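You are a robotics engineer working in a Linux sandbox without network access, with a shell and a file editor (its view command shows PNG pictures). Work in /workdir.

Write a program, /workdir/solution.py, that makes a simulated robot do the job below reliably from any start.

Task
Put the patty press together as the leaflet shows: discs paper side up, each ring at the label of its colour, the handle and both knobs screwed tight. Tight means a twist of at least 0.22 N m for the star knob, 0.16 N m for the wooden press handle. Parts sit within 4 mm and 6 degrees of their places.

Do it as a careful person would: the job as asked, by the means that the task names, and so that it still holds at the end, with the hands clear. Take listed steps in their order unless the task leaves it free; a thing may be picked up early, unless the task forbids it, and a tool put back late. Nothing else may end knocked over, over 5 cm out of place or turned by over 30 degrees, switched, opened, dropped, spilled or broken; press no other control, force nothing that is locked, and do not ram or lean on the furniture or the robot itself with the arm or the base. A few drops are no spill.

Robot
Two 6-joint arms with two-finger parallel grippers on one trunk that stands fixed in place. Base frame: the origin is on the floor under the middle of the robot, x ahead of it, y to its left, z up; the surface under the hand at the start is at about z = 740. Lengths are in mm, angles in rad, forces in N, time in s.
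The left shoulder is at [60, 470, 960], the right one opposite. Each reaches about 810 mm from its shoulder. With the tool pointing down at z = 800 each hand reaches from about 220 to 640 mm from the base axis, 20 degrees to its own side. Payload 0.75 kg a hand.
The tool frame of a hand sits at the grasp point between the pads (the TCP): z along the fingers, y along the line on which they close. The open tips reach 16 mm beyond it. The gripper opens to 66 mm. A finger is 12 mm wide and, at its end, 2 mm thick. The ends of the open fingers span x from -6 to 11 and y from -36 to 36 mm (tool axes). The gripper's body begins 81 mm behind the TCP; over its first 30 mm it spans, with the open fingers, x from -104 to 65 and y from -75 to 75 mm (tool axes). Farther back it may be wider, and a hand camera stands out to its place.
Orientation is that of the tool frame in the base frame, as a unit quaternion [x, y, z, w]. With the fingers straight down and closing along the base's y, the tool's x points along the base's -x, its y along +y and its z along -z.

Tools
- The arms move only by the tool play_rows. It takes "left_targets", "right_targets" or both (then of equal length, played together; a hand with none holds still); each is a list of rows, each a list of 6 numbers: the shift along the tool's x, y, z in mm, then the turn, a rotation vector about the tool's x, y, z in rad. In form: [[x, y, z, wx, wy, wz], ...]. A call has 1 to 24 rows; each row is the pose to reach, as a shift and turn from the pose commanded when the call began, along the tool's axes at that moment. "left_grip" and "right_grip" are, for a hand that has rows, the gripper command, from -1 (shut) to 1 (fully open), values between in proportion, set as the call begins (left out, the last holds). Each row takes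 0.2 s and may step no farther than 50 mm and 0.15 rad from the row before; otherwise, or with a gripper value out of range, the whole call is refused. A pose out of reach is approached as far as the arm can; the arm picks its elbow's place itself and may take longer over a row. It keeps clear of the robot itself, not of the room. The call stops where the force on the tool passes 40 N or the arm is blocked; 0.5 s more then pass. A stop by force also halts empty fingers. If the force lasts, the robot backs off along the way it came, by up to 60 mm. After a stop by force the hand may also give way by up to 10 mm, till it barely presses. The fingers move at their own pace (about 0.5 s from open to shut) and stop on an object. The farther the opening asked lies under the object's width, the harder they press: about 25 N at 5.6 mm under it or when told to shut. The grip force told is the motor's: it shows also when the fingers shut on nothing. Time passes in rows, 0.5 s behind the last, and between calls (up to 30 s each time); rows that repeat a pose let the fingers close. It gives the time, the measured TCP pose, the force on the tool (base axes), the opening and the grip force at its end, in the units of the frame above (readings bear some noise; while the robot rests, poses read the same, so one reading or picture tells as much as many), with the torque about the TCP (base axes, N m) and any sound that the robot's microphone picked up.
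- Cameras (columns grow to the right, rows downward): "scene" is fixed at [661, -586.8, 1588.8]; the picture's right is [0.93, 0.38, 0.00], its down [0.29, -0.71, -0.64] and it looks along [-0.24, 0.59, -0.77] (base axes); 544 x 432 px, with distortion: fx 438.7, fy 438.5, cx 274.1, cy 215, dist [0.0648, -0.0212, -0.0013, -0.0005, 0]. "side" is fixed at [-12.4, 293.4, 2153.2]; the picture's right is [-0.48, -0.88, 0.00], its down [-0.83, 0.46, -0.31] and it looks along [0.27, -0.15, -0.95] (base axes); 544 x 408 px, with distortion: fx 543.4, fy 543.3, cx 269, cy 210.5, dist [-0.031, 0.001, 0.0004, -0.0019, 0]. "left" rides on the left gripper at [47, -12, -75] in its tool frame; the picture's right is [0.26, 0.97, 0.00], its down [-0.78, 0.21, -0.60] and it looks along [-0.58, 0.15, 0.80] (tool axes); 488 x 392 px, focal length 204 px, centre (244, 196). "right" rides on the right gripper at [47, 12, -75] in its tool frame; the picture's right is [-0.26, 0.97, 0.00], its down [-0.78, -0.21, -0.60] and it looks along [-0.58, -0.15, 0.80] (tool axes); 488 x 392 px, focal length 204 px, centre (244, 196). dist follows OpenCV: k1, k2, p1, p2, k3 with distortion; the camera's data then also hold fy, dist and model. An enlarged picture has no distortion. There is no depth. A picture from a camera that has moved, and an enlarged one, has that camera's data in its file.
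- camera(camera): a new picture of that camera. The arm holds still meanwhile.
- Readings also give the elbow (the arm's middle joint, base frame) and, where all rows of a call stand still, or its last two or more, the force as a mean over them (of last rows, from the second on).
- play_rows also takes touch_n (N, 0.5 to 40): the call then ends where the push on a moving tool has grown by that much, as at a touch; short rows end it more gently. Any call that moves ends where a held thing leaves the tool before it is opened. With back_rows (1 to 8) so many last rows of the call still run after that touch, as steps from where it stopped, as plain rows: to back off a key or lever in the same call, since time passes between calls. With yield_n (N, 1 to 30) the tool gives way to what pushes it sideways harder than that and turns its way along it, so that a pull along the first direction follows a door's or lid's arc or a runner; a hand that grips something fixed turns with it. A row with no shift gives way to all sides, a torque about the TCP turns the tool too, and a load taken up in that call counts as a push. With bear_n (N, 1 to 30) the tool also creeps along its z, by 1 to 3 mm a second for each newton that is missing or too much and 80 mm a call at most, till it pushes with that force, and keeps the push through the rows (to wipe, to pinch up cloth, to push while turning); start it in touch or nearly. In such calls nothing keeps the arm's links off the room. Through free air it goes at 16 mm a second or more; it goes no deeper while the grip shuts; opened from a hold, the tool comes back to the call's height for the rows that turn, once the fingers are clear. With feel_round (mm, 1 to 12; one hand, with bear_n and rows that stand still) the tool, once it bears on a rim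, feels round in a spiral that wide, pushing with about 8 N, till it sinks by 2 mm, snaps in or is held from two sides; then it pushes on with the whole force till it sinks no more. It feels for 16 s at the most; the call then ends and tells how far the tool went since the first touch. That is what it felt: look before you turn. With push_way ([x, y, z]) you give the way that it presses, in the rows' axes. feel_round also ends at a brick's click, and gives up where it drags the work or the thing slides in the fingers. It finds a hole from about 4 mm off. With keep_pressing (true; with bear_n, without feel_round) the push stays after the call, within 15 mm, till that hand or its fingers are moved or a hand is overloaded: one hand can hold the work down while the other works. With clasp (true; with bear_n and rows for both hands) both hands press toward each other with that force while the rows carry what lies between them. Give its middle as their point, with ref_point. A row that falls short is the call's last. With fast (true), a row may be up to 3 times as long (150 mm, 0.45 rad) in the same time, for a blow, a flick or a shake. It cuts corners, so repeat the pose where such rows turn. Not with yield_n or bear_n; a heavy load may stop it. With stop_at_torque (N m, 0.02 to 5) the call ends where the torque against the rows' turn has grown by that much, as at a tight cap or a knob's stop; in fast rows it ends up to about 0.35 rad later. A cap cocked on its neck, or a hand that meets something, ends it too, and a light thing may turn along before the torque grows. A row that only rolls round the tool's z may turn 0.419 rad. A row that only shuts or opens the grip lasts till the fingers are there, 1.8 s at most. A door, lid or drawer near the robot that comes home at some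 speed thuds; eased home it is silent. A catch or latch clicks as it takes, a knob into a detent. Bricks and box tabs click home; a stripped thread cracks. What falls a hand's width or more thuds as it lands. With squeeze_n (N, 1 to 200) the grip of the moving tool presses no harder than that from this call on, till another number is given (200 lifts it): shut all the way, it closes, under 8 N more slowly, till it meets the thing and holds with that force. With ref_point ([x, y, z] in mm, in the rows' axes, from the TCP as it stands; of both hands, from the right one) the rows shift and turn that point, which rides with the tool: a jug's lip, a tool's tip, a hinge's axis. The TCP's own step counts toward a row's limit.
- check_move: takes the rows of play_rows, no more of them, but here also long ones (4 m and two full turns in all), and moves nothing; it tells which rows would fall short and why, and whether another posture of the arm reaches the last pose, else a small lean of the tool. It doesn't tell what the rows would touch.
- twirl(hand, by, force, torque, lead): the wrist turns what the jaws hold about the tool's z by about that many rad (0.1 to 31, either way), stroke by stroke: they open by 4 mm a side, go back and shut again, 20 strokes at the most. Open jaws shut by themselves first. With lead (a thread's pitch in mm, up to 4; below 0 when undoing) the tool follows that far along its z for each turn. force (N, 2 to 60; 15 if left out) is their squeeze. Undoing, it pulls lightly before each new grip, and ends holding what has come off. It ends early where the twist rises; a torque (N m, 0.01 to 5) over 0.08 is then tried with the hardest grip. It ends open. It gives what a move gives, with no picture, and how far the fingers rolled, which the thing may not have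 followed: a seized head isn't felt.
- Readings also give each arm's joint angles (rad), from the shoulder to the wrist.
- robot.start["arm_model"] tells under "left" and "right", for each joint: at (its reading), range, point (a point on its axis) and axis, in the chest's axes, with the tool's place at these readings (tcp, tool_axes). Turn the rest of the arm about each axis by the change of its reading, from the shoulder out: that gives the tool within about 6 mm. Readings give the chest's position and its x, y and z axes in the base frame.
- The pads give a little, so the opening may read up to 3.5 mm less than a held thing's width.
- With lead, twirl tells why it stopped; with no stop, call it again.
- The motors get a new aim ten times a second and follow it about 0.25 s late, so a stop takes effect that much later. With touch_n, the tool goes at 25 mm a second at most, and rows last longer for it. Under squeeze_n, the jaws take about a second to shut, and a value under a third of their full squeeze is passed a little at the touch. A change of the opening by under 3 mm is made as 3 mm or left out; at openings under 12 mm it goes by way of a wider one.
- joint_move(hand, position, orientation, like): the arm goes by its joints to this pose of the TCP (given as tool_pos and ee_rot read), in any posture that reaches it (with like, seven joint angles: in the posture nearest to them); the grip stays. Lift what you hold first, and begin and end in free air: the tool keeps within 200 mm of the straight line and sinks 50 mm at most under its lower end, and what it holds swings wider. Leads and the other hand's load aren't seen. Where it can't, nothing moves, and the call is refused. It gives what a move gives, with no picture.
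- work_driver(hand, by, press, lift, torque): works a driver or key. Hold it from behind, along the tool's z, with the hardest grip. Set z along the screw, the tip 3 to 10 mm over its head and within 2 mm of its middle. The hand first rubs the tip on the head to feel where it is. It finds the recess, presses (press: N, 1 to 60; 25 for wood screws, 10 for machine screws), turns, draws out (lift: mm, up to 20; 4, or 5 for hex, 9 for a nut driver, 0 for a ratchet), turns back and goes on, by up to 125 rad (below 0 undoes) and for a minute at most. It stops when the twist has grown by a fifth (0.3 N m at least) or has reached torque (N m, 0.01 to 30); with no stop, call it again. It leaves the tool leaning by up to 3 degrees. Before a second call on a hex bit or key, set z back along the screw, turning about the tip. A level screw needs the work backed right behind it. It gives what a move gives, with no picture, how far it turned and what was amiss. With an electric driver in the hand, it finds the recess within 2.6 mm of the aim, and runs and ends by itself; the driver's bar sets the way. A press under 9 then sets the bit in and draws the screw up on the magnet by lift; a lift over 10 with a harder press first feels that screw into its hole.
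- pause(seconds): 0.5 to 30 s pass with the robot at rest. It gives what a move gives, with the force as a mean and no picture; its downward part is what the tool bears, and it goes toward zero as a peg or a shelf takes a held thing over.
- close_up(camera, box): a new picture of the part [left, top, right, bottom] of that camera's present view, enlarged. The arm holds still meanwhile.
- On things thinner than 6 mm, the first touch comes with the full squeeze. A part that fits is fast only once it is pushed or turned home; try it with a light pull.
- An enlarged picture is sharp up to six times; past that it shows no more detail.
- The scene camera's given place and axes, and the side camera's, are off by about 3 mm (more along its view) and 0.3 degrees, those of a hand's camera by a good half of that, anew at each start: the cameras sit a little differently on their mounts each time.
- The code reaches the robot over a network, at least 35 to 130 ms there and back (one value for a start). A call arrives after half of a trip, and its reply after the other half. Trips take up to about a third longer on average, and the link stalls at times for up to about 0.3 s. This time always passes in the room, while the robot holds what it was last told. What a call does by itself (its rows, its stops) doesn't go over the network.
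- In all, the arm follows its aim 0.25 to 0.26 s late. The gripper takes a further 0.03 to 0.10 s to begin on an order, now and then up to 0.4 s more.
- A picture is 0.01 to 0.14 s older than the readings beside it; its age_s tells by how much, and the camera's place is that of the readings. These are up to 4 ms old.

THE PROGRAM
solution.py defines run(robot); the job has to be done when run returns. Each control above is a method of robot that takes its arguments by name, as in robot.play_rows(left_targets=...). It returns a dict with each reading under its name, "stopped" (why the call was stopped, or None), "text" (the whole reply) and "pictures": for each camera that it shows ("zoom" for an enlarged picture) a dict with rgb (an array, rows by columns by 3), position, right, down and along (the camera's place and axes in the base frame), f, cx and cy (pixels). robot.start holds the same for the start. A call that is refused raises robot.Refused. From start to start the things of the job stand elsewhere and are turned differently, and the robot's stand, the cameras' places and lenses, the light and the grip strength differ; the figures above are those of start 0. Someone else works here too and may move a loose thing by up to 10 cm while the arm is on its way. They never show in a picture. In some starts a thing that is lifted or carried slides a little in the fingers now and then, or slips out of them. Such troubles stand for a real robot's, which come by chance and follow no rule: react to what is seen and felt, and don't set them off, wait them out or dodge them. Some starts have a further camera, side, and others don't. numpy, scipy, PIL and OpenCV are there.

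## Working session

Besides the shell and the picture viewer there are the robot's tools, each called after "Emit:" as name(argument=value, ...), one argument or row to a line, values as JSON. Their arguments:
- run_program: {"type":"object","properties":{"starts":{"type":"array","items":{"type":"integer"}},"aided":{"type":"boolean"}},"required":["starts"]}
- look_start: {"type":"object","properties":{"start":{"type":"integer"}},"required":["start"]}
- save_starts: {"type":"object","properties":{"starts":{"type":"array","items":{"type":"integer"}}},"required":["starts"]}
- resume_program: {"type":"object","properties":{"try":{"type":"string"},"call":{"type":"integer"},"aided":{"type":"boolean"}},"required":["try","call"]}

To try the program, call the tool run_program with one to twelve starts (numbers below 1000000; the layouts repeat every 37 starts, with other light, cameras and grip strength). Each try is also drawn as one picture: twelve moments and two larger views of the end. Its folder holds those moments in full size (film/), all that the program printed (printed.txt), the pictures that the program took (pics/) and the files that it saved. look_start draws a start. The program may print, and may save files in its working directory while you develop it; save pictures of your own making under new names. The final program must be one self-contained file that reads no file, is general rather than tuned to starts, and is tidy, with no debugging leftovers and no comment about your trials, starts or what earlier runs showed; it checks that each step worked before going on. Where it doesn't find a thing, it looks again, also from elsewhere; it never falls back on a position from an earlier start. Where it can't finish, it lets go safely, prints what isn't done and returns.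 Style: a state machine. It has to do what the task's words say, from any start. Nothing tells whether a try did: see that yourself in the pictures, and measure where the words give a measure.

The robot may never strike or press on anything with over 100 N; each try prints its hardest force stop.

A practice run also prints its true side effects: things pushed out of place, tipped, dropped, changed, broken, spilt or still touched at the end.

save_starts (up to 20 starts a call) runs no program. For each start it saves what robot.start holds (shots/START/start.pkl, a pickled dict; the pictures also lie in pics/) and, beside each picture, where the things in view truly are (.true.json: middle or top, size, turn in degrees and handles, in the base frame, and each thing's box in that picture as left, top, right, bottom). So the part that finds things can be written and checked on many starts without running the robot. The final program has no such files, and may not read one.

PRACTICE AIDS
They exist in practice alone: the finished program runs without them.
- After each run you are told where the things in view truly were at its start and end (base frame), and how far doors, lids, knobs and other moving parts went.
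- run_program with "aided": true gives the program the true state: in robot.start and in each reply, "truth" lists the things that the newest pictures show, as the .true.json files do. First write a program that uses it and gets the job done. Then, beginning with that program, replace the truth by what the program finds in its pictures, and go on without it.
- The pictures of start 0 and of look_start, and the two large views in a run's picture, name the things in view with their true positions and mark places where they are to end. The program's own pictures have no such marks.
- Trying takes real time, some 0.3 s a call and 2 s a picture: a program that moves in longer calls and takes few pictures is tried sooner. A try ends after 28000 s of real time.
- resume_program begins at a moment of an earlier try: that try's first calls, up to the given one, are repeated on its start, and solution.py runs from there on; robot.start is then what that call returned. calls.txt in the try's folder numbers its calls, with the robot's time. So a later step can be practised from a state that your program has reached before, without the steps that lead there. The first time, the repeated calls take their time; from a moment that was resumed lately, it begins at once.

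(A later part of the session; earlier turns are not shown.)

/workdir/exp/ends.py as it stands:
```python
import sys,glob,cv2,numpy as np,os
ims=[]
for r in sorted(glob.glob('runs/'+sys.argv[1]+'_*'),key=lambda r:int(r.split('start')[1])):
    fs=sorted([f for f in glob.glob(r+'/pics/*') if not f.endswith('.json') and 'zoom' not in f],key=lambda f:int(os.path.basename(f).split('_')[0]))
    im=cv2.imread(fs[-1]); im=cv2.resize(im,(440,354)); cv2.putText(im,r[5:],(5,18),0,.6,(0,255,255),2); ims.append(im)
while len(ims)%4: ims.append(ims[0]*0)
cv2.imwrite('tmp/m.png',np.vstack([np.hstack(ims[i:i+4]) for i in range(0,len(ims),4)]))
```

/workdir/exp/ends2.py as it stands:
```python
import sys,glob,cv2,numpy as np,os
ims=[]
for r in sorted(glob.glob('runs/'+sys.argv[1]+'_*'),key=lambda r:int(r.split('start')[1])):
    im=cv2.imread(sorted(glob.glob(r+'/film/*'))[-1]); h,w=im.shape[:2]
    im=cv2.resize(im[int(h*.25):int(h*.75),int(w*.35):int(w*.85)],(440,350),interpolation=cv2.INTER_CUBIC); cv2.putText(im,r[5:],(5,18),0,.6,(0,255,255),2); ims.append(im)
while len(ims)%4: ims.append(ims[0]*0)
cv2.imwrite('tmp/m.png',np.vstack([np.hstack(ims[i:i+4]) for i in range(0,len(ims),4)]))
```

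View /workdir/tmp/m2.png

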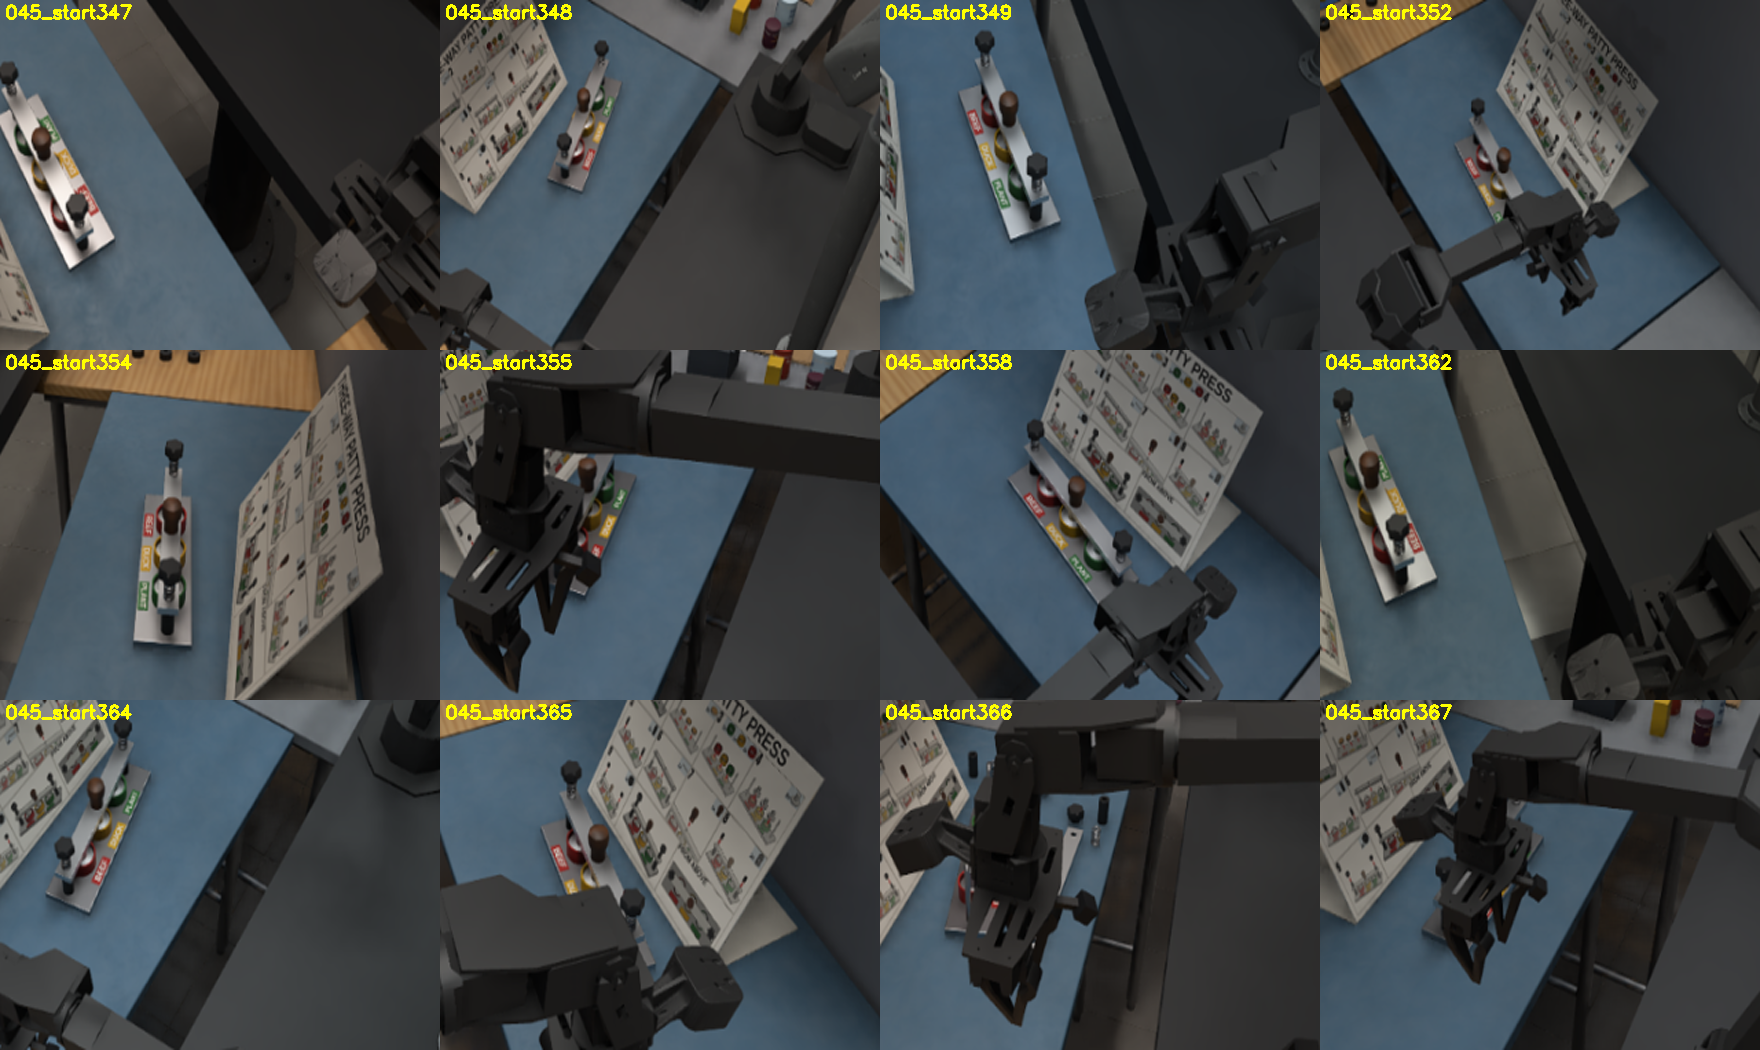

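Emit:
run_program(
  starts=[366,325,368,369,374,379,381,383,390,396,400,403],
)

```text
start 366: the program ran to its end; ended at 3004 s after 2615 calls; force stops 0; side effects: none; picture: runs/046_start366/film.png
truly, at the start (base frame, mm): patty press base middle [537.0, 3.0, 797.0], turned -77.0 degrees; lifter disc middle [351.0, 211.0, 744.0], turned 11.0 degrees; red mould ring middle [529.0, 454.0, 753.0], turned 12.0 degrees; press follower middle [582.0, 282.0, 758.0], turned 106.0 degrees; lifter disc middle [375.0, 287.0, 744.0], turned 104.0 degrees; yellow mould ring middle [456.0, 230.0, 753.0], turned -92.0 degrees; press follower middle [711.0, 350.0, 758.0], turned 83.0 degrees; lifter disc middle [384.0, 407.0, 744.0], turned -25.0 degrees; green mould ring middle [476.0, 330.0, 753.0], turned 24.0 degrees; press follower middle [628.0, 390.0, 758.0], turned 119.0 degrees; press bar middle [394.0, 3.0, 752.0], turned -91.0 degrees; stop sleeve middle [667.0, -267.0, 763.0], turned -69.0 degrees; press spring middle [620.0, -282.0, 755.0], turned -80.0 degrees; stop sleeve middle [344.0, -208.0, 763.0], turned -157.0 degrees; press spring middle [345.0, -138.0, 755.0], turned -66.0 degrees; star knob middle [401.0, -194.0, 752.0], turned -123.0 degrees
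truly, at the end (base frame, mm): patty press base middle [534.0, 5.0, 797.0], turned -77.0 degrees; lifter disc middle [523.0, 83.0, 758.0], turned -64.0 degrees; red mould ring middle [524.0, 84.0, 767.0], turned -93.0 degrees; press follower middle [524.0, 85.0, 781.0], turned -148.0 degrees; lifter disc middle [541.0, 8.0, 758.0], turned 166.0 degrees; yellow mould ring middle [540.0, 8.0, 767.0], turned -63.0 degrees; press follower middle [560.0, -69.0, 781.0], turned -79.0 degrees; lifter disc middle [559.0, -69.0, 758.0], turned 156.0 degrees; green mould ring middle [559.0, -69.0, 767.0], turned 36.0 degrees; press follower middle [540.0, 9.0, 781.0], turned 45.0 degrees; press bar middle [541.0, 6.0, 812.0], turned -77.0 degrees; stop sleeve middle [574.0, -126.0, 777.0], turned -38.0 degrees; press spring middle [573.0, -125.0, 827.0], turned -65.0 degrees; stop sleeve middle [510.0, 141.0, 777.0], turned -125.0 degrees; press spring middle [510.0, 140.0, 827.0], turned -108.0 degrees; star knob middle [573.0, -126.0, 854.0], turned 161.0 degrees
grasp (disc at the green label): the disc isn't seen where it should be
The press is put together.

start 325: the program ran to its end; ended at 2577 s after 2275 calls; force stops 0; side effects: none; picture: runs/046_start325/film.png
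truly, at the start (base frame, mm): patty press base middle [503.0, -79.0, 797.0], turned -80.0 degrees; lifter disc middle [386.0, 184.0, 744.0], turned -19.0 degrees; red mould ring middle [605.0, 282.0, 753.0], turned 92.0 degrees; press follower middle [679.0, 265.0, 758.0], turned 86.0 degrees; lifter disc middle [373.0, 270.0, 744.0], turned 109.0 degrees; yellow mould ring middle [529.0, 154.0, 753.0], turned -61.0 degrees; press follower middle [434.0, 353.0, 758.0], turned -112.0 degrees; lifter disc middle [345.0, 355.0, 744.0], turned -148.0 degrees; green mould ring middle [477.0, 249.0, 753.0], turned -81.0 degrees; press follower middle [759.0, 249.0, 758.0], turned 162.0 degrees; press bar middle [367.0, -37.0, 752.0], turned -97.0 degrees; stop sleeve middle [450.0, -442.0, 763.0], turned -49.0 degrees; press spring middle [642.0, -316.0, 755.0], turned 143.0 degrees; stop sleeve middle [458.0, -288.0, 763.0], turned -59.0 degrees; press spring middle [654.0, -406.0, 755.0], turned -38.0 degrees; star knob middle [395.0, -313.0, 752.0], turned -79.0 degrees
truly, at the end (base frame, mm): patty press base middle [501.0, -77.0, 797.0], turned -80.0 degrees; lifter disc middle [495.0, 2.0, 758.0], turned -19.0 degrees; red mould ring middle [495.0, 2.0, 767.0], turned 62.0 degrees; press follower middle [511.0, -76.0, 781.0], turned 72.0 degrees; lifter disc middle [509.0, -75.0, 758.0], turned -10.0 degrees; yellow mould ring middle [510.0, -76.0, 767.0], turned -105.0 degrees; press follower middle [496.0, 2.0, 781.0], turned 84.0 degrees; lifter disc middle [523.0, -152.0, 758.0], turned -13.0 degrees; green mould ring middle [523.0, -151.0, 767.0], turned 158.0 degrees; press follower middle [524.0, -151.0, 781.0], turned -63.0 degrees; press bar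 middle [510.0, -76.0, 812.0], turned -80.0 degrees; stop sleeve middle [534.0, -210.0, 777.0], turned 12.0 degrees; press spring middle [485.0, 59.0, 827.0], turned 150.0 degrees; stop sleeve middle [485.0, 59.0, 777.0], turned -103.0 degrees; press spring middle [534.0, -211.0, 827.0], turned -23.0 degrees; star knob middle [485.0, 59.0, 854.0], turned 47.0 degrees
The press is put together.

start 368: the program ran to its end; ended at 2969 s after 2648 calls; force stops 0; side effects: none; picture: runs/046_start368/film.png
truly, at the start (base frame, mm): patty press base middle [534.0, -83.0, 797.0], turned -103.0 degrees; lifter disc middle [415.0, 155.0, 744.0], turned -159.0 degrees; red mould ring middle [546.0, 352.0, 753.0], turned -96.0 degrees; press follower middle [686.0, 235.0, 758.0], turned 131.0 degrees; lifter disc middle [394.0, 241.0, 744.0], turned -34.0 degrees; yellow mould ring middle [504.0, 184.0, 753.0], turned -82.0 degrees; press follower middle [586.0, 211.0, 758.0], turned 78.0 degrees; lifter disc middle [379.0, 355.0, 744.0], turned 12.0 degrees; green mould ring middle [495.0, 265.0, 753.0], turned -90.0 degrees; press follower middle [668.0, 318.0, 758.0], turned 169.0 degrees; press bar middle [390.0, -50.0, 752.0], turned -90.0 degrees; stop sleeve middle [659.0, -408.0, 763.0], turned -152.0 degrees; press spring middle [396.0, -419.0, 755.0], turned 81.0 degrees; stop sleeve middle [442.0, -351.0, 763.0], turned 102.0 degrees; press spring middle [583.0, -342.0, 755.0], turned 148.0 degrees; star knob middle [470.0, -296.0, 752.0], turned 39.0 degrees
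truly, at the end (base frame, mm): patty press base middle [533.0, -83.0, 797.0], turned -103.0 degrees; lifter disc middle [523.0, -161.0, 758.0], turned 171.0 degrees; red mould ring middle [559.0, -9.0, 767.0], turned 8.0 degrees; press follower middle [523.0, -159.0, 781.0], turned -20.0 degrees; lifter disc middle [540.0, -85.0, 758.0], turned -50.0 degrees; yellow mould ring middle [540.0, -85.0, 767.0], turned -68.0 degrees; press follower middle [559.0, -9.0, 781.0], turned 152.0 degrees; lifter disc middle [558.0, -9.0, 758.0], turned 145.0 degrees; green mould ring middle [523.0, -160.0, 767.0], turned 134.0 degrees; press follower middle [540.0, -85.0, 781.0], turned 138.0 degrees; press bar middle [540.0, -85.0, 812.0], turned -103.0 degrees; stop sleeve middle [510.0, -218.0, 777.0], turned -105.0 degrees; press spring middle [573.0, 48.0, 827.0], turned 131.0 degrees; stop sleeve middle [573.0, 49.0, 777.0], turned 133.0 degrees; press spring middle [509.0, -218.0, 827.0], turned -132.0 degrees; star knob middle [510.0, -218.0, 854.0], turned 44.0 degrees
The press is put together.

start 369: the program ran to its end; ended at 2669 s after 2095 calls; force stops 0; side effects: none; picture: runs/046_start369/film.png
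truly, at the start (base frame, mm): patty press base middle [473.0, -29.0, 797.0], turned -80.0 degrees; lifter disc middle [343.0, 224.0, 744.0], turned -12.0 degrees; red mould ring middle [410.0, 413.0, 753.0], turned -11.0 degrees; press follower middle [673.0, 386.0, 758.0], turned -35.0 degrees; lifter disc middle [328.0, 326.0, 744.0], turned -125.0 degrees; yellow mould ring middle [462.0, 214.0, 753.0], turned -63.0 degrees; press follower middle [537.0, 299.0, 758.0], turned -81.0 degrees; lifter disc middle [307.0, 412.0, 744.0], turned 110.0 degrees; green mould ring middle [429.0, 322.0, 753.0], turned -98.0 degrees; press follower middle [518.0, 430.0, 758.0], turned 132.0 degrees; press bar middle [363.0, -20.0, 752.0], turned -91.0 degrees; stop sleeve middle [587.0, -229.0, 763.0], turned 169.0 degrees; press spring middle [392.0, -346.0, 755.0], turned -170.0 degrees; stop sleeve middle [276.0, -292.0, 763.0], turned -115.0 degrees; press spring middle [353.0, -286.0, 755.0], turned -149.0 degrees; star knob middle [334.0, -213.0, 752.0], turned 99.0 degrees
truly, at the end (base frame, mm): patty press base middle [472.0, -29.0, 797.0], turned -80.0 degrees; lifter disc middle [466.0, 49.0, 758.0], turned -87.0 degrees; red mould ring middle [466.0, 49.0, 767.0], turned 172.0 degrees; press follower middle [495.0, -102.0, 781.0], turned -5.0 degrees; lifter disc middle [479.0, -27.0, 758.0], turned 115.0 degrees; yellow mould ring middle [480.0, -27.0, 767.0], turned -33.0 degrees; press follower middle [480.0, -26.0, 781.0], turned -6.0 degrees; lifter disc middle [494.0, -103.0, 758.0], turned 81.0 degrees; green mould ring middle [494.0, -103.0, 767.0], turned 159.0 degrees; press follower middle [465.0, 48.0, 781.0], turned -63.0 degrees; press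 bar middle [480.0, -27.0, 812.0], turned -79.0 degrees; stop sleeve middle [505.0, -162.0, 777.0], turned -176.0 degrees; press spring middle [505.0, -162.0, 827.0], turned -121.0 degrees; stop sleeve middle [456.0, 108.0, 777.0], turned -27.0 degrees; press spring middle [456.0, 107.0, 827.0], turned -85.0 degrees; star knob middle [455.0, 107.0, 854.0], turned 136.0 degrees
The press is put together.

start 374: the program ran to its end; ended at 2821 s after 2374 calls; force stops 0; side effects: none; picture: runs/046_start374/film.png
truly, at the start (base frame, mm): patty press base middle [514.0, -9.0, 797.0], turned -85.0 degrees; lifter disc middle [345.0, 210.0, 744.0], turned -81.0 degrees; red mould ring middle [557.0, 322.0, 753.0], turned -71.0 degrees; press follower middle [648.0, 311.0, 758.0], turned 35.0 degrees; lifter disc middle [322.0, 299.0, 744.0], turned 23.0 degrees; yellow mould ring middle [534.0, 230.0, 753.0], turned -79.0 degrees; press follower middle [438.0, 208.0, 758.0], turned 93.0 degrees; lifter disc middle [301.0, 406.0, 744.0], turned 166.0 degrees; green mould ring middle [433.0, 351.0, 753.0], turned -74.0 degrees; press follower middle [589.0, 415.0, 758.0], turned -105.0 degrees; press bar middle [395.0, 2.0, 752.0], turned -100.0 degrees; stop sleeve middle [539.0, -240.0, 763.0], turned 95.0 degrees; press spring middle [586.0, -270.0, 755.0], turned 31.0 degrees; stop sleeve middle [363.0, -280.0, 763.0], turned 8.0 degrees; press spring middle [633.0, -251.0, 755.0], turned -153.0 degrees; star knob middle [306.0, -222.0, 752.0], turned -34.0 degrees
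truly, at the end (base frame, mm): patty press base middle [513.0, -8.0, 797.0], turned -85.0 degrees; lifter disc middle [521.0, -8.0, 758.0], turned -21.0 degrees; red mould ring middle [515.0, 70.0, 767.0], turned 48.0 degrees; press follower middle [528.0, -86.0, 781.0], turned 140.0 degrees; lifter disc middle [528.0, -85.0, 758.0], turned -112.0 degrees; yellow mould ring middle [521.0, -8.0, 767.0], turned -50.0 degrees; press follower middle [515.0, 70.0, 781.0], turned -102.0 degrees; lifter disc middle [514.0, 71.0, 758.0], turned -14.0 degrees; green mould ring middle [528.0, -86.0, 767.0], turned 150.0 degrees; press follower middle [521.0, -7.0, 781.0], turned 165.0 degrees; press bar middle [521.0, -8.0, 812.0], turned -85.0 degrees; stop sleeve middle [533.0, -143.0, 777.0], turned 126.0 degrees; press spring middle [510.0, 128.0, 827.0], turned 60.0 degrees; stop sleeve middle [510.0, 129.0, 777.0], turned 40.0 degrees; press spring middle [533.0, -143.0, 827.0], turned -151.0 degrees; star knob middle [533.0, -144.0, 854.0], turned 39.0 degrees
The press is put together.

start 379: the program ran to its end; ended at 2757 s after 2510 calls; force stops 0; side effects: none; picture: runs/046_start379/film.png
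truly, at the start (base frame, mm): patty press base middle [516.0, -134.0, 797.0], turned -91.0 degrees; lifter disc middle [413.0, 67.0, 744.0], turned 7.0 degrees; red mould ring middle [624.0, 238.0, 753.0], turned -88.0 degrees; press follower middle [338.0, 312.0, 758.0], turned 7.0 degrees; lifter disc middle [367.0, 153.0, 744.0], turned 115.0 degrees; yellow mould ring middle [502.0, 96.0, 753.0], turned 71.0 degrees; press follower middle [616.0, 123.0, 758.0], turned 79.0 degrees; lifter disc middle [469.0, 303.0, 744.0], turned -109.0 degrees; green mould ring middle [507.0, 180.0, 753.0], turned -91.0 degrees; press follower middle [723.0, 264.0, 758.0], turned -21.0 degrees; press bar middle [379.0, -145.0, 752.0], turned 79.0 degrees; stop sleeve middle [493.0, -476.0, 763.0], turned 156.0 degrees; press spring middle [585.0, -411.0, 755.0], turned -47.0 degrees; stop sleeve middle [538.0, -383.0, 763.0], turned -93.0 degrees; press spring middle [676.0, -517.0, 755.0], turned 124.0 degrees; star knob middle [365.0, -344.0, 752.0], turned -127.0 degrees
truly, at the end (base frame, mm): patty press base middle [515.0, -133.0, 797.0], turned -91.0 degrees; lifter disc middle [524.0, -56.0, 758.0], turned -7.0 degrees; red mould ring middle [524.0, -56.0, 767.0], turned -133.0 degrees; press follower middle [525.0, -56.0, 781.0], turned -68.0 degrees; lifter disc middle [523.0, -134.0, 758.0], turned 99.0 degrees; yellow mould ring middle [522.0, -134.0, 767.0], turned 117.0 degrees; press follower middle [521.0, -134.0, 781.0], turned -11.0 degrees; lifter disc middle [521.0, -211.0, 758.0], turned 87.0 degrees; green mould ring middle [522.0, -211.0, 767.0], turned -165.0 degrees; press follower middle [522.0, -210.0, 781.0], turned 129.0 degrees; press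 bar middle [523.0, -134.0, 812.0], turned 89.0 degrees; stop sleeve middle [521.0, -270.0, 777.0], turned -144.0 degrees; press spring middle [520.0, -270.0, 827.0], turned -4.0 degrees; stop sleeve middle [526.0, 4.0, 777.0], turned -136.0 degrees; press spring middle [526.0, 4.0, 827.0], turned 141.0 degrees; star knob middle [525.0, 4.0, 854.0], turned -14.0 degrees
grasp (disc at the yellow label): the disc isn't seen where it should be
The press is put together.

start 381: the program ran to its end; ended at 2377 s after 2031 calls; force stops 0; side effects: none; picture: runs/046_start381/film.png
truly, at the start (base frame, mm): patty press base middle [475.0, -57.0, 797.0], turned -88.0 degrees; lifter disc middle [345.0, 162.0, 744.0], turned -90.0 degrees; red mould ring middle [437.0, 354.0, 753.0], turned 16.0 degrees; press follower middle [531.0, 221.0, 758.0], turned 9.0 degrees; lifter disc middle [371.0, 234.0, 744.0], turned 178.0 degrees; yellow mould ring middle [438.0, 156.0, 753.0], turned -92.0 degrees; press follower middle [669.0, 213.0, 758.0], turned -24.0 degrees; lifter disc middle [265.0, 254.0, 744.0], turned 159.0 degrees; green mould ring middle [448.0, 253.0, 753.0], turned -81.0 degrees; press follower middle [522.0, 349.0, 758.0], turned 171.0 degrees; press bar middle [342.0, -76.0, 752.0], turned -102.0 degrees; stop sleeve middle [646.0, -426.0, 763.0], turned -151.0 degrees; press spring middle [555.0, -154.0, 755.0], turned -2.0 degrees; stop sleeve middle [599.0, -330.0, 763.0], turned 120.0 degrees; press spring middle [412.0, -468.0, 755.0], turned 137.0 degrees; star knob middle [424.0, -309.0, 752.0], turned 19.0 degrees
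truly, at the end (base frame, mm): patty press base middle [473.0, -55.0, 797.0], turned -87.0 degrees; lifter disc middle [478.0, 23.0, 758.0], turned -75.0 degrees; red mould ring middle [477.0, 23.0, 767.0], turned -149.0 degrees; press follower middle [482.0, -55.0, 781.0], turned 85.0 degrees; lifter disc middle [481.0, -54.0, 758.0], turned 87.0 degrees; yellow mould ring middle [481.0, -54.0, 767.0], turned -47.0 degrees; press follower middle [484.0, -134.0, 781.0], turned 143.0 degrees; lifter disc middle [485.0, -133.0, 758.0], turned 114.0 degrees; green mould ring middle [485.0, -133.0, 767.0], turned 173.0 degrees; press follower middle [478.0, 23.0, 781.0], turned -53.0 degrees; press bar middle [481.0, -56.0, 812.0], turned -88.0 degrees; stop sleeve middle [475.0, 82.0, 777.0], turned -134.0 degrees; press spring middle [488.0, -191.0, 827.0], turned -77.0 degrees; stop sleeve middle [488.0, -192.0, 777.0], turned 121.0 degrees; press spring middle [476.0, 82.0, 827.0], turned 20.0 degrees; star knob middle [488.0, -192.0, 854.0], turned 32.0 degrees
The press is put together.

start 383: the program ran to its end; ended at 2171 s after 1758 calls; force stops 0; side effects: none; picture: runs/046_start383/film.png
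truly, at the start (base frame, mm): patty press base middle [430.0, -49.0, 797.0], turned 90.0 degrees; lifter disc middle [363.0, 177.0, 744.0], turned 83.0 degrees; red mould ring middle [532.0, 360.0, 753.0], turned 76.0 degrees; press follower middle [523.0, 264.0, 758.0], turned -97.0 degrees; lifter disc middle [300.0, 266.0, 744.0], turned -89.0 degrees; yellow mould ring middle [462.0, 165.0, 753.0], turned -106.0 degrees; press follower middle [599.0, 232.0, 758.0], turned -160.0 degrees; lifter disc middle [370.0, 259.0, 744.0], turned 172.0 degrees; green mould ring middle [445.0, 265.0, 753.0], turned -90.0 degrees; press follower middle [663.0, 336.0, 758.0], turned 77.0 degrees; press bar middle [304.0, -40.0, 752.0], turned -93.0 degrees; stop sleeve middle [366.0, -268.0, 763.0], turned 156.0 degrees; press spring middle [480.0, -431.0, 755.0], turned 3.0 degrees; stop sleeve middle [435.0, -265.0, 763.0], turned 162.0 degrees; press spring middle [540.0, -357.0, 755.0], turned 166.0 degrees; star knob middle [306.0, -269.0, 752.0], turned -91.0 degrees
truly, at the end (base frame, mm): patty press base middle [429.0, -50.0, 797.0], turned 90.0 degrees; red mould ring middle [420.0, -128.0, 767.0], turned 76.0 degrees; press follower middle [419.0, -129.0, 781.0], turned -22.0 degrees; lifter disc middle [421.0, 29.0, 758.0], turned 166.0 degrees; yellow mould ring middle [421.0, -50.0, 767.0], turned -76.0 degrees; press follower middle [420.0, -50.0, 781.0], turned -115.0 degrees; green mould ring middle [421.0, 28.0, 767.0], turned 14.0 degrees; press follower middle [421.0, 28.0, 781.0], turned 61.0 degrees; press bar middle [421.0, -50.0, 812.0], turned -91.0 degrees; stop sleeve middle [420.0, -186.0, 777.0], turned -162.0 degrees; press spring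 middle [420.0, -186.0, 827.0], turned 32.0 degrees; stop sleeve middle [422.0, 88.0, 777.0], turned 102.0 degrees; press spring middle [422.0, 88.0, 827.0], turned -89.0 degrees; star knob middle [422.0, 87.0, 854.0], turned -178.0 degrees; star knob middle [420.0, -187.0, 854.0], turned -77.0 degrees; wooden press handle middle [421.0, -50.0, 836.0], turned 144.0 degrees
The press is put together.

start 390: the program ran to its end; ended at 2556 s after 2144 calls; force stops 0; side effects: none; picture: runs/046_start390/film.png
truly, at the start (base frame, mm): patty press base middle [496.0, -90.0, 797.0], turned -88.0 degrees; lifter disc middle [333.0, 148.0, 744.0], turned 85.0 degrees; red mould ring middle [524.0, 296.0, 753.0], turned -94.0 degrees; press follower middle [521.0, 215.0, 758.0], turned -87.0 degrees; lifter disc middle [330.0, 261.0, 744.0], turned 165.0 degrees; yellow mould ring middle [445.0, 152.0, 753.0], turned -97.0 degrees; press follower middle [607.0, 316.0, 758.0], turned -131.0 degrees; lifter disc middle [317.0, 364.0, 744.0], turned -87.0 degrees; green mould ring middle [444.0, 231.0, 753.0], turned -3.0 degrees; press follower middle [580.0, 411.0, 758.0], turned 129.0 degrees; press bar middle [340.0, -50.0, 752.0], turned -90.0 degrees; stop sleeve middle [388.0, -173.0, 763.0], turned -30.0 degrees; press spring middle [716.0, -347.0, 755.0], turned -53.0 degrees; stop sleeve middle [311.0, -308.0, 763.0], turned -178.0 degrees; press spring middle [439.0, -437.0, 755.0], turned -119.0 degrees; star knob middle [490.0, -300.0, 752.0], turned -34.0 degrees
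truly, at the end (base frame, mm): patty press base middle [496.0, -89.0, 797.0], turned -88.0 degrees; lifter disc middle [501.0, -11.0, 758.0], turned 86.0 degrees; red mould ring middle [501.0, -12.0, 767.0], turned -19.0 degrees; press follower middle [508.0, -166.0, 781.0], turned 129.0 degrees; lifter disc middle [504.0, -89.0, 758.0], turned -119.0 degrees; yellow mould ring middle [504.0, -89.0, 767.0], turned 23.0 degrees; press follower middle [501.0, -12.0, 781.0], turned 169.0 degrees; lifter disc middle [507.0, -166.0, 758.0], turned 78.0 degrees; green mould ring middle [507.0, -166.0, 767.0], turned -33.0 degrees; press follower middle [505.0, -89.0, 781.0], turned 72.0 degrees; press bar middle [503.0, -89.0, 812.0], turned -88.0 degrees; stop sleeve middle [499.0, 49.0, 777.0], turned 121.0 degrees; press spring middle [499.0, 49.0, 827.0], turned -45.0 degrees; stop sleeve middle [510.0, -225.0, 777.0], turned -148.0 degrees; press spring middle [510.0, -225.0, 827.0], turned -55.0 degrees; star knob middle [510.0, -225.0, 854.0], turned -89.0 degrees
grasp (follower at the red label): the follower isn't seen where it should be
The press is put together.

start 396: the program ran to its end; ended at 2478 s after 2135 calls; force stops 0; side effects: none; picture: runs/046_start396/film.png
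truly, at the start (base frame, mm): patty press base middle [479.0, 3.0, 797.0], turned -94.0 degrees; lifter disc middle [371.0, 182.0, 744.0], turned -61.0 degrees; red mould ring middle [480.0, 411.0, 753.0], turned 91.0 degrees; press follower middle [585.0, -56.0, 758.0], turned 5.0 degrees; lifter disc middle [387.0, 300.0, 744.0], turned -159.0 degrees; yellow mould ring middle [587.0, 151.0, 753.0], turned -83.0 degrees; press follower middle [641.0, 272.0, 758.0], turned -69.0 degrees; lifter disc middle [389.0, 405.0, 744.0], turned 136.0 degrees; green mould ring middle [488.0, 321.0, 753.0], turned -119.0 degrees; press follower middle [600.0, 391.0, 758.0], turned -105.0 degrees; press bar middle [368.0, -46.0, 752.0], turned 91.0 degrees; stop sleeve middle [559.0, -232.0, 763.0], turned 25.0 degrees; press spring middle [698.0, -339.0, 755.0], turned -100.0 degrees; stop sleeve middle [683.0, -386.0, 763.0], turned -80.0 degrees; press spring middle [447.0, -364.0, 755.0], turned -10.0 degrees; star knob middle [436.0, -199.0, 752.0], turned 4.0 degrees
truly, at the end (base frame, mm): patty press base middle [478.0, 3.0, 797.0], turned -94.0 degrees; lifter disc middle [486.0, 3.0, 758.0], turned -16.0 degrees; red mould ring middle [491.0, 81.0, 767.0], turned 166.0 degrees; press follower middle [483.0, -76.0, 781.0], turned -70.0 degrees; lifter disc middle [491.0, 81.0, 758.0], turned 67.0 degrees; yellow mould ring middle [487.0, 3.0, 767.0], turned -84.0 degrees; press follower middle [488.0, 3.0, 781.0], turned -24.0 degrees; lifter disc middle [482.0, -75.0, 758.0], turned 1.0 degrees; green mould ring middle [483.0, -75.0, 767.0], turned -74.0 degrees; press follower middle [491.0, 81.0, 781.0], turned -165.0 degrees; press bar middle [486.0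, 2.0, 812.0], turned 86.0 degrees; stop sleeve middle [477.0, -134.0, 777.0], turned 55.0 degrees; press spring middle [479.0, -134.0, 827.0], turned -58.0 degrees; stop sleeve middle [494.0, 139.0, 777.0], turned -66.0 degrees; press spring middle [495.0, 139.0, 827.0], turned 63.0 degrees; star knob middle [478.0, -134.0, 854.0], turned -29.0 degrees
The press is put together.

start 400: the program ran to its end; ended at 3483 s after 3134 calls; force stops 0; side effects: none; picture: runs/046_start400/film.png
truly, at the start (base frame, mm): patty press base middle [597.0, -47.0, 797.0], turned -100.0 degrees; lifter disc middle [470.0, 155.0, 744.0], turned 83.0 degrees; red mould ring middle [597.0, 361.0, 753.0], turned -88.0 degrees; press follower middle [633.0, 175.0, 758.0], turned -92.0 degrees; lifter disc middle [413.0, 269.0, 744.0], turned 82.0 degrees; yellow mould ring middle [555.0, 181.0, 753.0], turned -99.0 degrees; press follower middle [745.0, 239.0, 758.0], turned -55.0 degrees; lifter disc middle [426.0, 351.0, 744.0], turned -95.0 degrees; green mould ring middle [554.0, 275.0, 753.0], turned -101.0 degrees; press follower middle [678.0, 327.0, 758.0], turned -179.0 degrees; press bar middle [422.0, -73.0, 752.0], turned -93.0 degrees; stop sleeve middle [475.0, -141.0, 763.0], turned 88.0 degrees; press spring middle [561.0, -316.0, 755.0], turned -50.0 degrees; stop sleeve middle [609.0, -251.0, 763.0], turned -46.0 degrees; press spring middle [493.0, -233.0, 755.0], turned -117.0 degrees; star knob middle [476.0, -297.0, 752.0], turned -70.0 degrees
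truly, at the end (base frame, mm): patty press base middle [596.0, -47.0, 797.0], turned -100.0 degrees; lifter disc middle [618.0, 28.0, 758.0], turned 55.0 degrees; red mould ring middle [618.0, 29.0, 767.0], turned -57.0 degrees; press follower middle [617.0, 28.0, 781.0], turned -46.0 degrees; lifter disc middle [591.0, -125.0, 758.0], turned -9.0 degrees; yellow mould ring middle [603.0, -49.0, 767.0], turned -114.0 degrees; press follower middle [589.0, -127.0, 781.0], turned -115.0 degrees; lifter disc middle [604.0, -48.0, 758.0], turned -154.0 degrees; green mould ring middle [590.0, -126.0, 767.0], turned 168.0 degrees; press follower middle [603.0, -48.0, 781.0], turned -163.0 degrees; press bar middle [605.0, -49.0, 812.0], turned -100.0 degrees; stop sleeve middle [627.0, 87.0, 777.0], turned 89.0 degrees; press spring middle [627.0, 86.0, 827.0], turned -54.0 degrees; stop sleeve middle [582.0, -183.0, 777.0], turned -61.0 degrees; press spring middle [582.0, -184.0, 827.0], turned -116.0 degrees; star knob middle [581.0, -183.0, 854.0], turned -92.0 degrees
grasp (disc at the red label): the disc isn't seen where it should be
The press is put together.

start 403: the program ran to its end; ended at 2985 s after 2606 calls; force stops 0; side effects: none; picture: runs/046_start403/film.png
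truly, at the start (base frame, mm): patty press base middle [537.0, 3.0, 797.0], turned -77.0 degrees; lifter disc middle [351.0, 211.0, 744.0], turned 11.0 degrees; red mould ring middle [529.0, 453.0, 753.0], turned 12.0 degrees; press follower middle [582.0, 282.0, 758.0], turned 106.0 degrees; lifter disc middle [375.0, 287.0, 744.0], turned 104.0 degrees; yellow mould ring middle [456.0, 230.0, 753.0], turned -92.0 degrees; press follower middle [711.0, 350.0, 758.0], turned 83.0 degrees; lifter disc middle [384.0, 407.0, 744.0], turned -25.0 degrees; green mould ring middle [477.0, 330.0, 753.0], turned 24.0 degrees; press follower middle [628.0, 389.0, 758.0], turned 119.0 degrees; press bar middle [394.0, 3.0, 752.0], turned -91.0 degrees; stop sleeve middle [667.0, -267.0, 763.0], turned -69.0 degrees; press spring middle [620.0, -283.0, 755.0], turned -80.0 degrees; stop sleeve middle [343.0, -208.0, 763.0], turned -157.0 degrees; press spring middle [345.0, -138.0, 755.0], turned -66.0 degrees; star knob middle [401.0, -194.0, 752.0], turned -123.0 degrees
truly, at the end (base frame, mm): patty press base middle [536.0, 3.0, 797.0], turned -77.0 degrees; lifter disc middle [526.0, 81.0, 758.0], turned -94.0 degrees; red mould ring middle [526.0, 81.0, 767.0], turned -93.0 degrees; press follower middle [525.0, 82.0, 781.0], turned -164.0 degrees; lifter disc middle [561.0, -71.0, 758.0], turned -74.0 degrees; yellow mould ring middle [543.0, 6.0, 767.0], turned -62.0 degrees; press follower middle [560.0, -72.0, 781.0], turned -82.0 degrees; lifter disc middle [543.0, 5.0, 758.0], turned 65.0 degrees; green mould ring middle [560.0, -71.0, 767.0], turned 69.0 degrees; press follower middle [543.0, 6.0, 781.0], turned 44.0 degrees; press bar middle [543.0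, 4.0, 812.0], turned -77.0 degrees; stop sleeve middle [574.0, -128.0, 777.0], turned -38.0 degrees; press spring middle [573.0, -128.0, 827.0], turned -67.0 degrees; stop sleeve middle [513.0, 139.0, 777.0], turned -126.0 degrees; press spring middle [513.0, 139.0, 827.0], turned -71.0 degrees; star knob middle [574.0, -129.0, 854.0], turned 161.0 degrees
grasp (disc at the yellow label): the disc isn't seen where it should be
The press is put together.
```

```bash
cd /workdir; cmp solution.py runs/046_start403/solution.py && echo "same as the file that ran"; cp solution.py tmp/solution_046.py; grep -nE 'RESUME|SPY|pickle|open\(|truth|imwrite|imread' solution.py; python3 exp/ends.py 046; cp tmp/m.png tmp/m1.png; python3 exp/ends2.py 046; cp tmp/m.png tmp/m2.png; cat exp/strokes.py; python3 exp/strokes.py 046 | awk '{ if ($1=="call") {printf "   call %s n %s ...", $2,$4; for(i=NF-6;i<=NF;i++) printf " %s",$i; print ""} else print }'
```

```text
same as the file that ran
import sys,glob,re
# strokes from calls.txt alone: between two (camera, close_up) pairs of the screw loop
for r in sorted(glob.glob('runs/'+sys.argv[1]+'_*')):
    C=[(int(a),float(b),c) for a,b,c in re.findall(r'(\d+) ([\d.]+) s (\w+)',open(r+'/calls.txt').read())]
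    idx=[i for i in range(1,len(C)) if C[i][2]=='close_up' and C[i-1][2]=='camera']
    groups=[];last=-9
    for k,(a,b) in enumerate(zip(idx,idx[1:])):
        rows=[round(C[i][1]-C[i-1][1],1) for i in range(a+1,b) if C[i][2]=='play_rows']
        other=[C[i][2] for i in range(a+1,b-1) if C[i][2] in('camera','close_up')]
        if not other and len(rows) in(4,5) and b-a<32:
            if k!=last+1: groups.append([])
            groups[-1].append((C[a][0],rows[2])); last=k
    print(r[5:])
    for g in groups:
        if len(g)>6: print('   call %4d n %2d'%(g[0][0],len(g)+1),' '.join(str(d) for n,d in g))
046_start325
   call 1273 n 16 ... 6.6 5.4 5.3 7.4 5.4 6.0 1.5
   call 1712 n 21 ... 4.6 4.9 4.6 5.4 5.3 3.6 1.1
046_start366
   call 1174 n 26 ... 5.0 5.0 5.0 5.1 5.0 4.8 1.2
   call 2070 n 37 ... 2.9 2.8 2.8 5.0 7.2 1.2 1.2
046_start368
   call 1327 n 17 ... 4.1 5.4 5.7 5.4 6.6 3.6 1.8
   call 1862 n 37 ... 2.8 2.8 2.8 2.8 5.4 3.0 1.0
046_start369
   call 1116 n 18 ... 5.1 4.7 5.5 6.3 5.9 8.0 4.0
   call 1735 n 9 ... 5.5 5.5 5.4 5.4 5.5 6.6 1.3
046_start374
   call 1145 n 19 ... 3.8 5.9 5.4 6.7 6.2 1.1 1.5
   call 1709 n 22 ... 5.5 5.4 5.4 5.4 5.5 5.0 1.2
   call 2082 n 21 ... 4.6 4.9 5.4 5.5 5.4 4.2 3.4
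046_start379
   call 1307 n 12 ... 6.0 5.9 5.6 5.6 5.6 5.5 1.4
   call 1681 n 38 ... 2.8 2.8 2.8 2.7 2.7 1.5 0.9
046_start381
   call 1059 n 14 ... 4.8 4.7 4.8 4.7 6.0 2.5 1.8
   call 1493 n 20 ... 4.6 4.5 5.0 5.2 5.4 6.1 1.9
046_start383
   call 969 n 10 ... 5.5 5.5 5.4 5.4 5.4 3.7 2.0
   call 1639 n 10 ... 5.5 5.4 5.4 5.5 5.4 4.5 1.2
046_start390
   call 1187 n 15 ... 4.8 5.2 5.8 5.4 7.5 1.8 1.7
   call 1599 n 20 ... 4.8 5.4 5.6 4.6 4.8 2.7 1.2
046_start396
   call 969 n 22 ... 5.7 5.3 5.3 5.3 7.9 10.6 1.7
   call 1675 n 10 ... 5.4 5.4 5.4 5.3 5.3 5.0 1.2
   call 1854 n 22 ... 4.8 5.4 5.4 5.4 5.4 5.0 1.2
046_start400
   call 1351 n 22 ... 5.4 7.4 5.5 7.0 7.1 1.4 4.0
   call 1977 n 37 ... 2.9 5.0 5.2 5.0 5.2 4.7 1.2
   call 2611 n 37 ... 5.0 5.2 5.2 5.0 5.0 3.2 1.1
046_start403
   call 1159 n 26 ... 7.4 5.0 5.0 7.0 8.6 2.1 2.2
   call 2061 n 37 ... 2.8 2.8 5.0 5.2 6.6 1.4 1.4
```

View /workdir/tmp/m1.png

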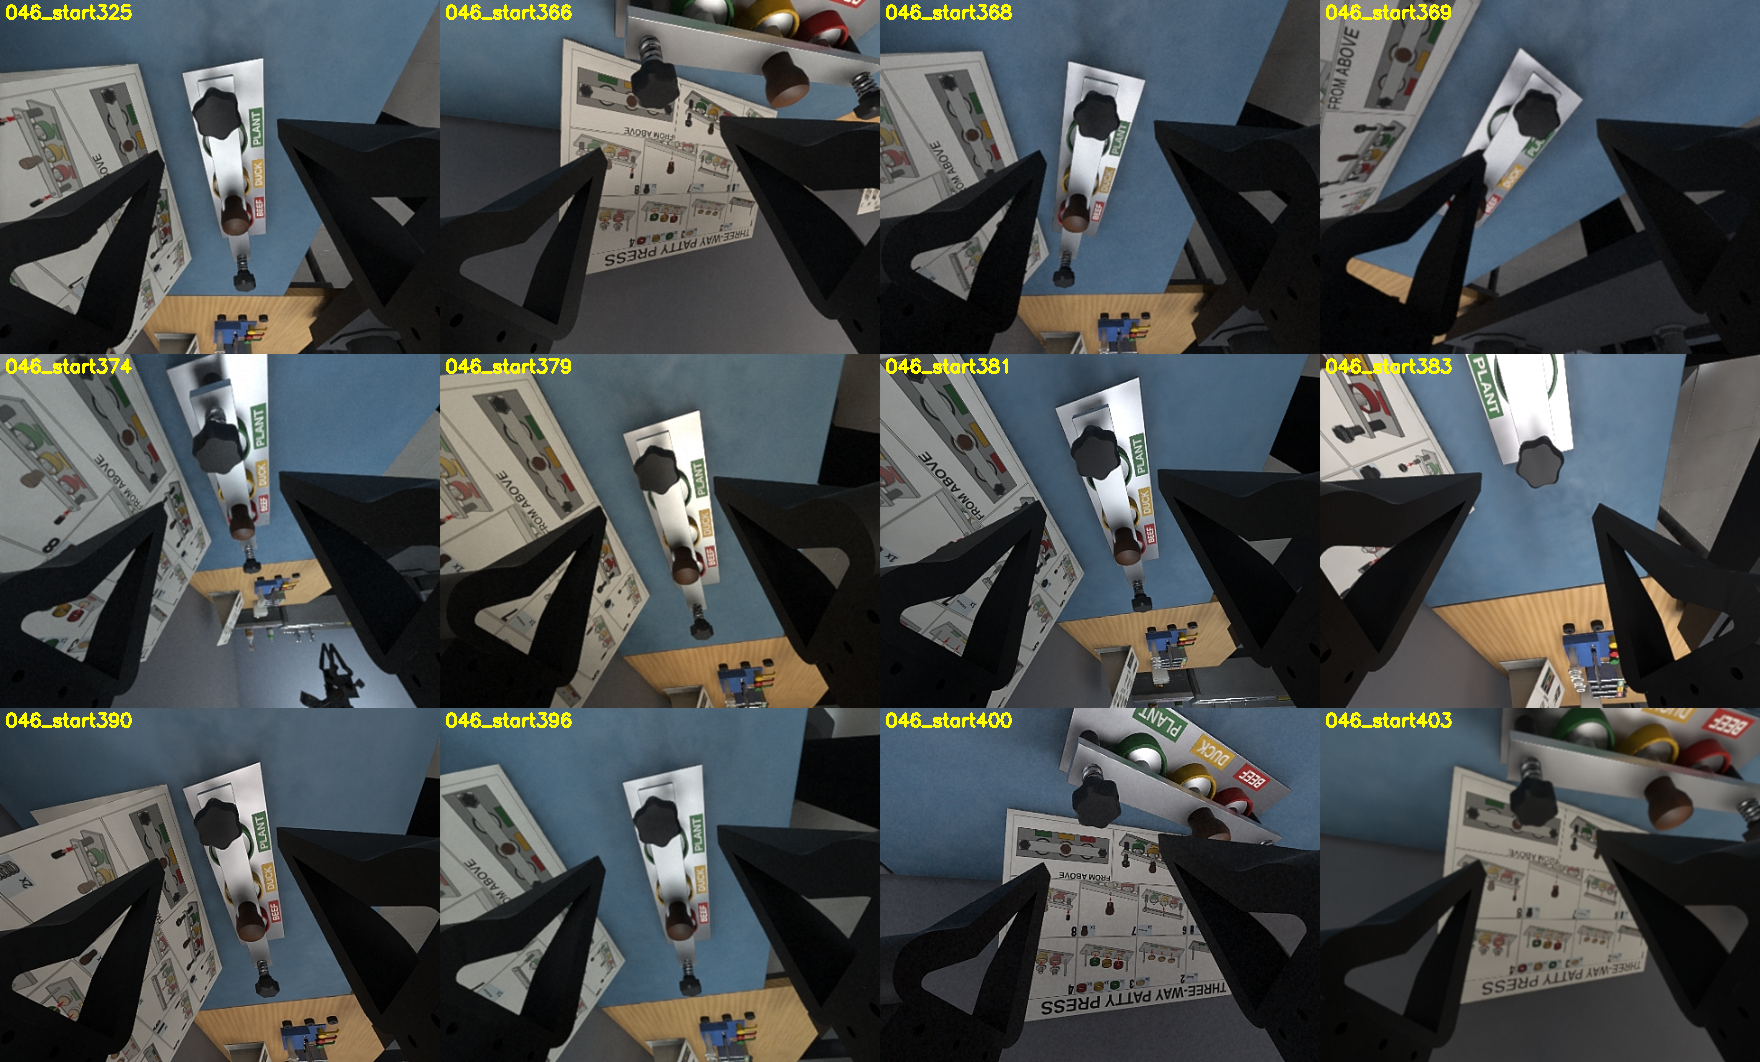

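View /workdir/tmp/m2.png

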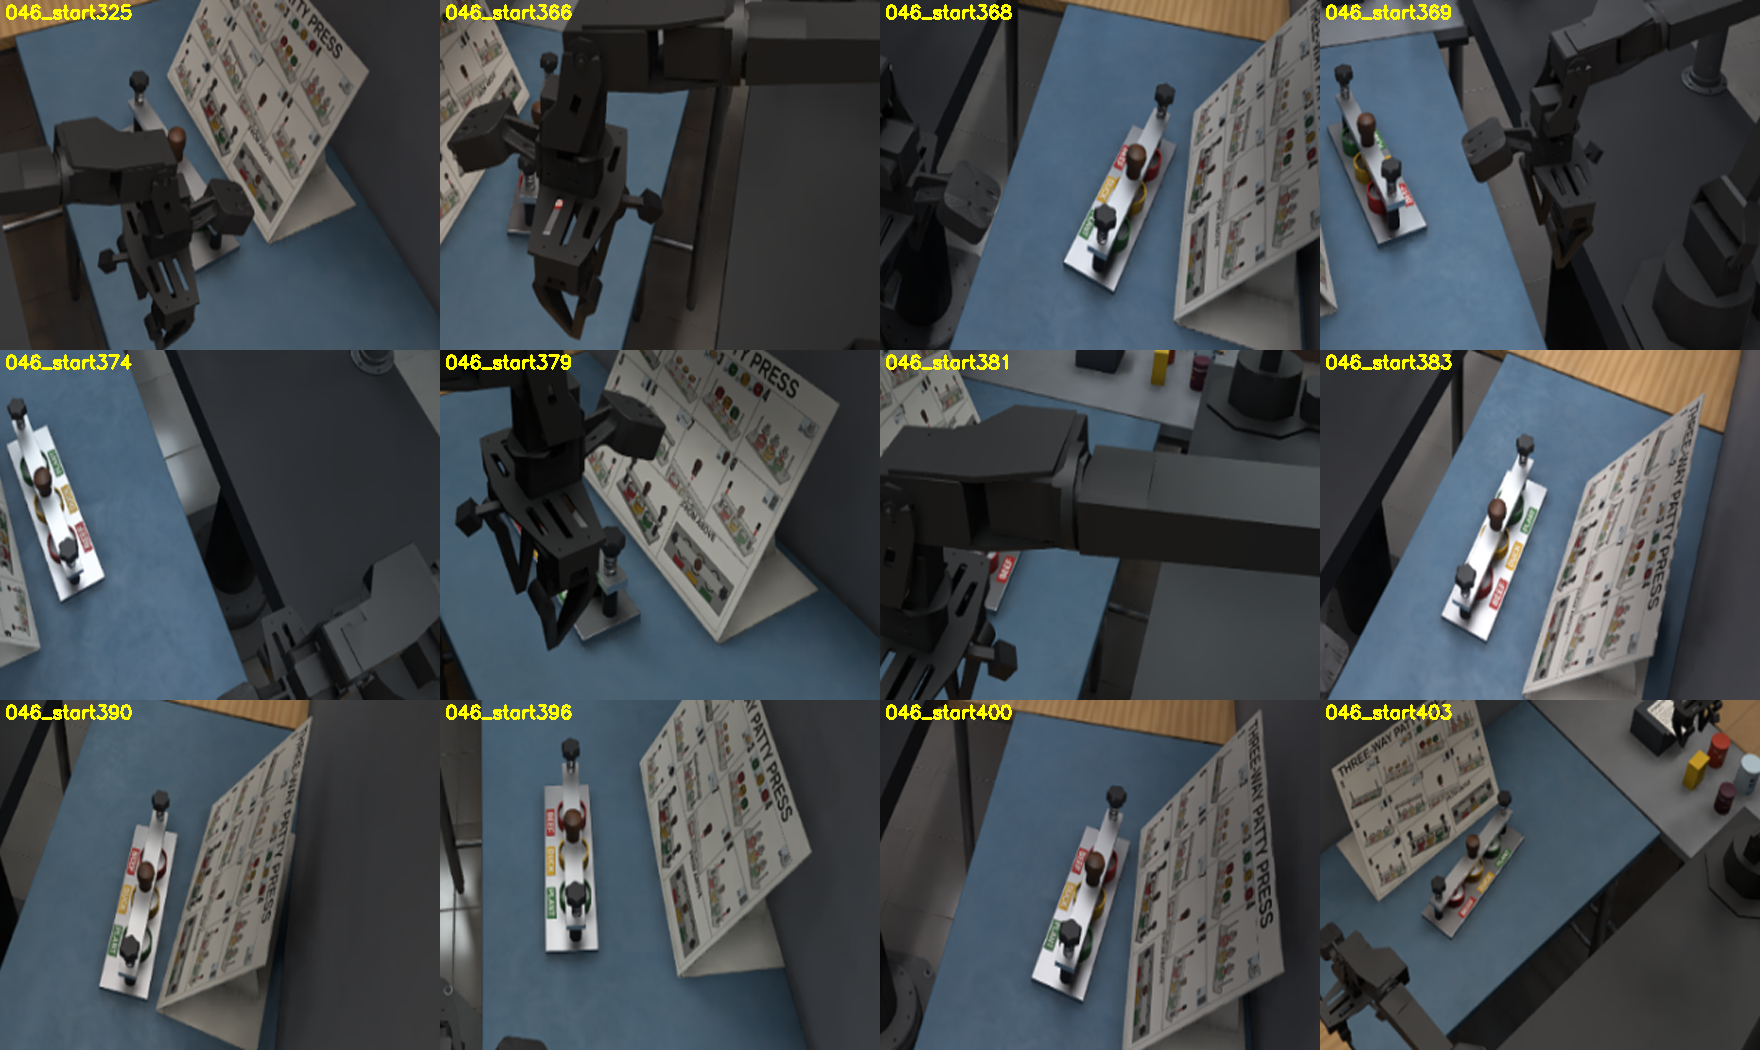

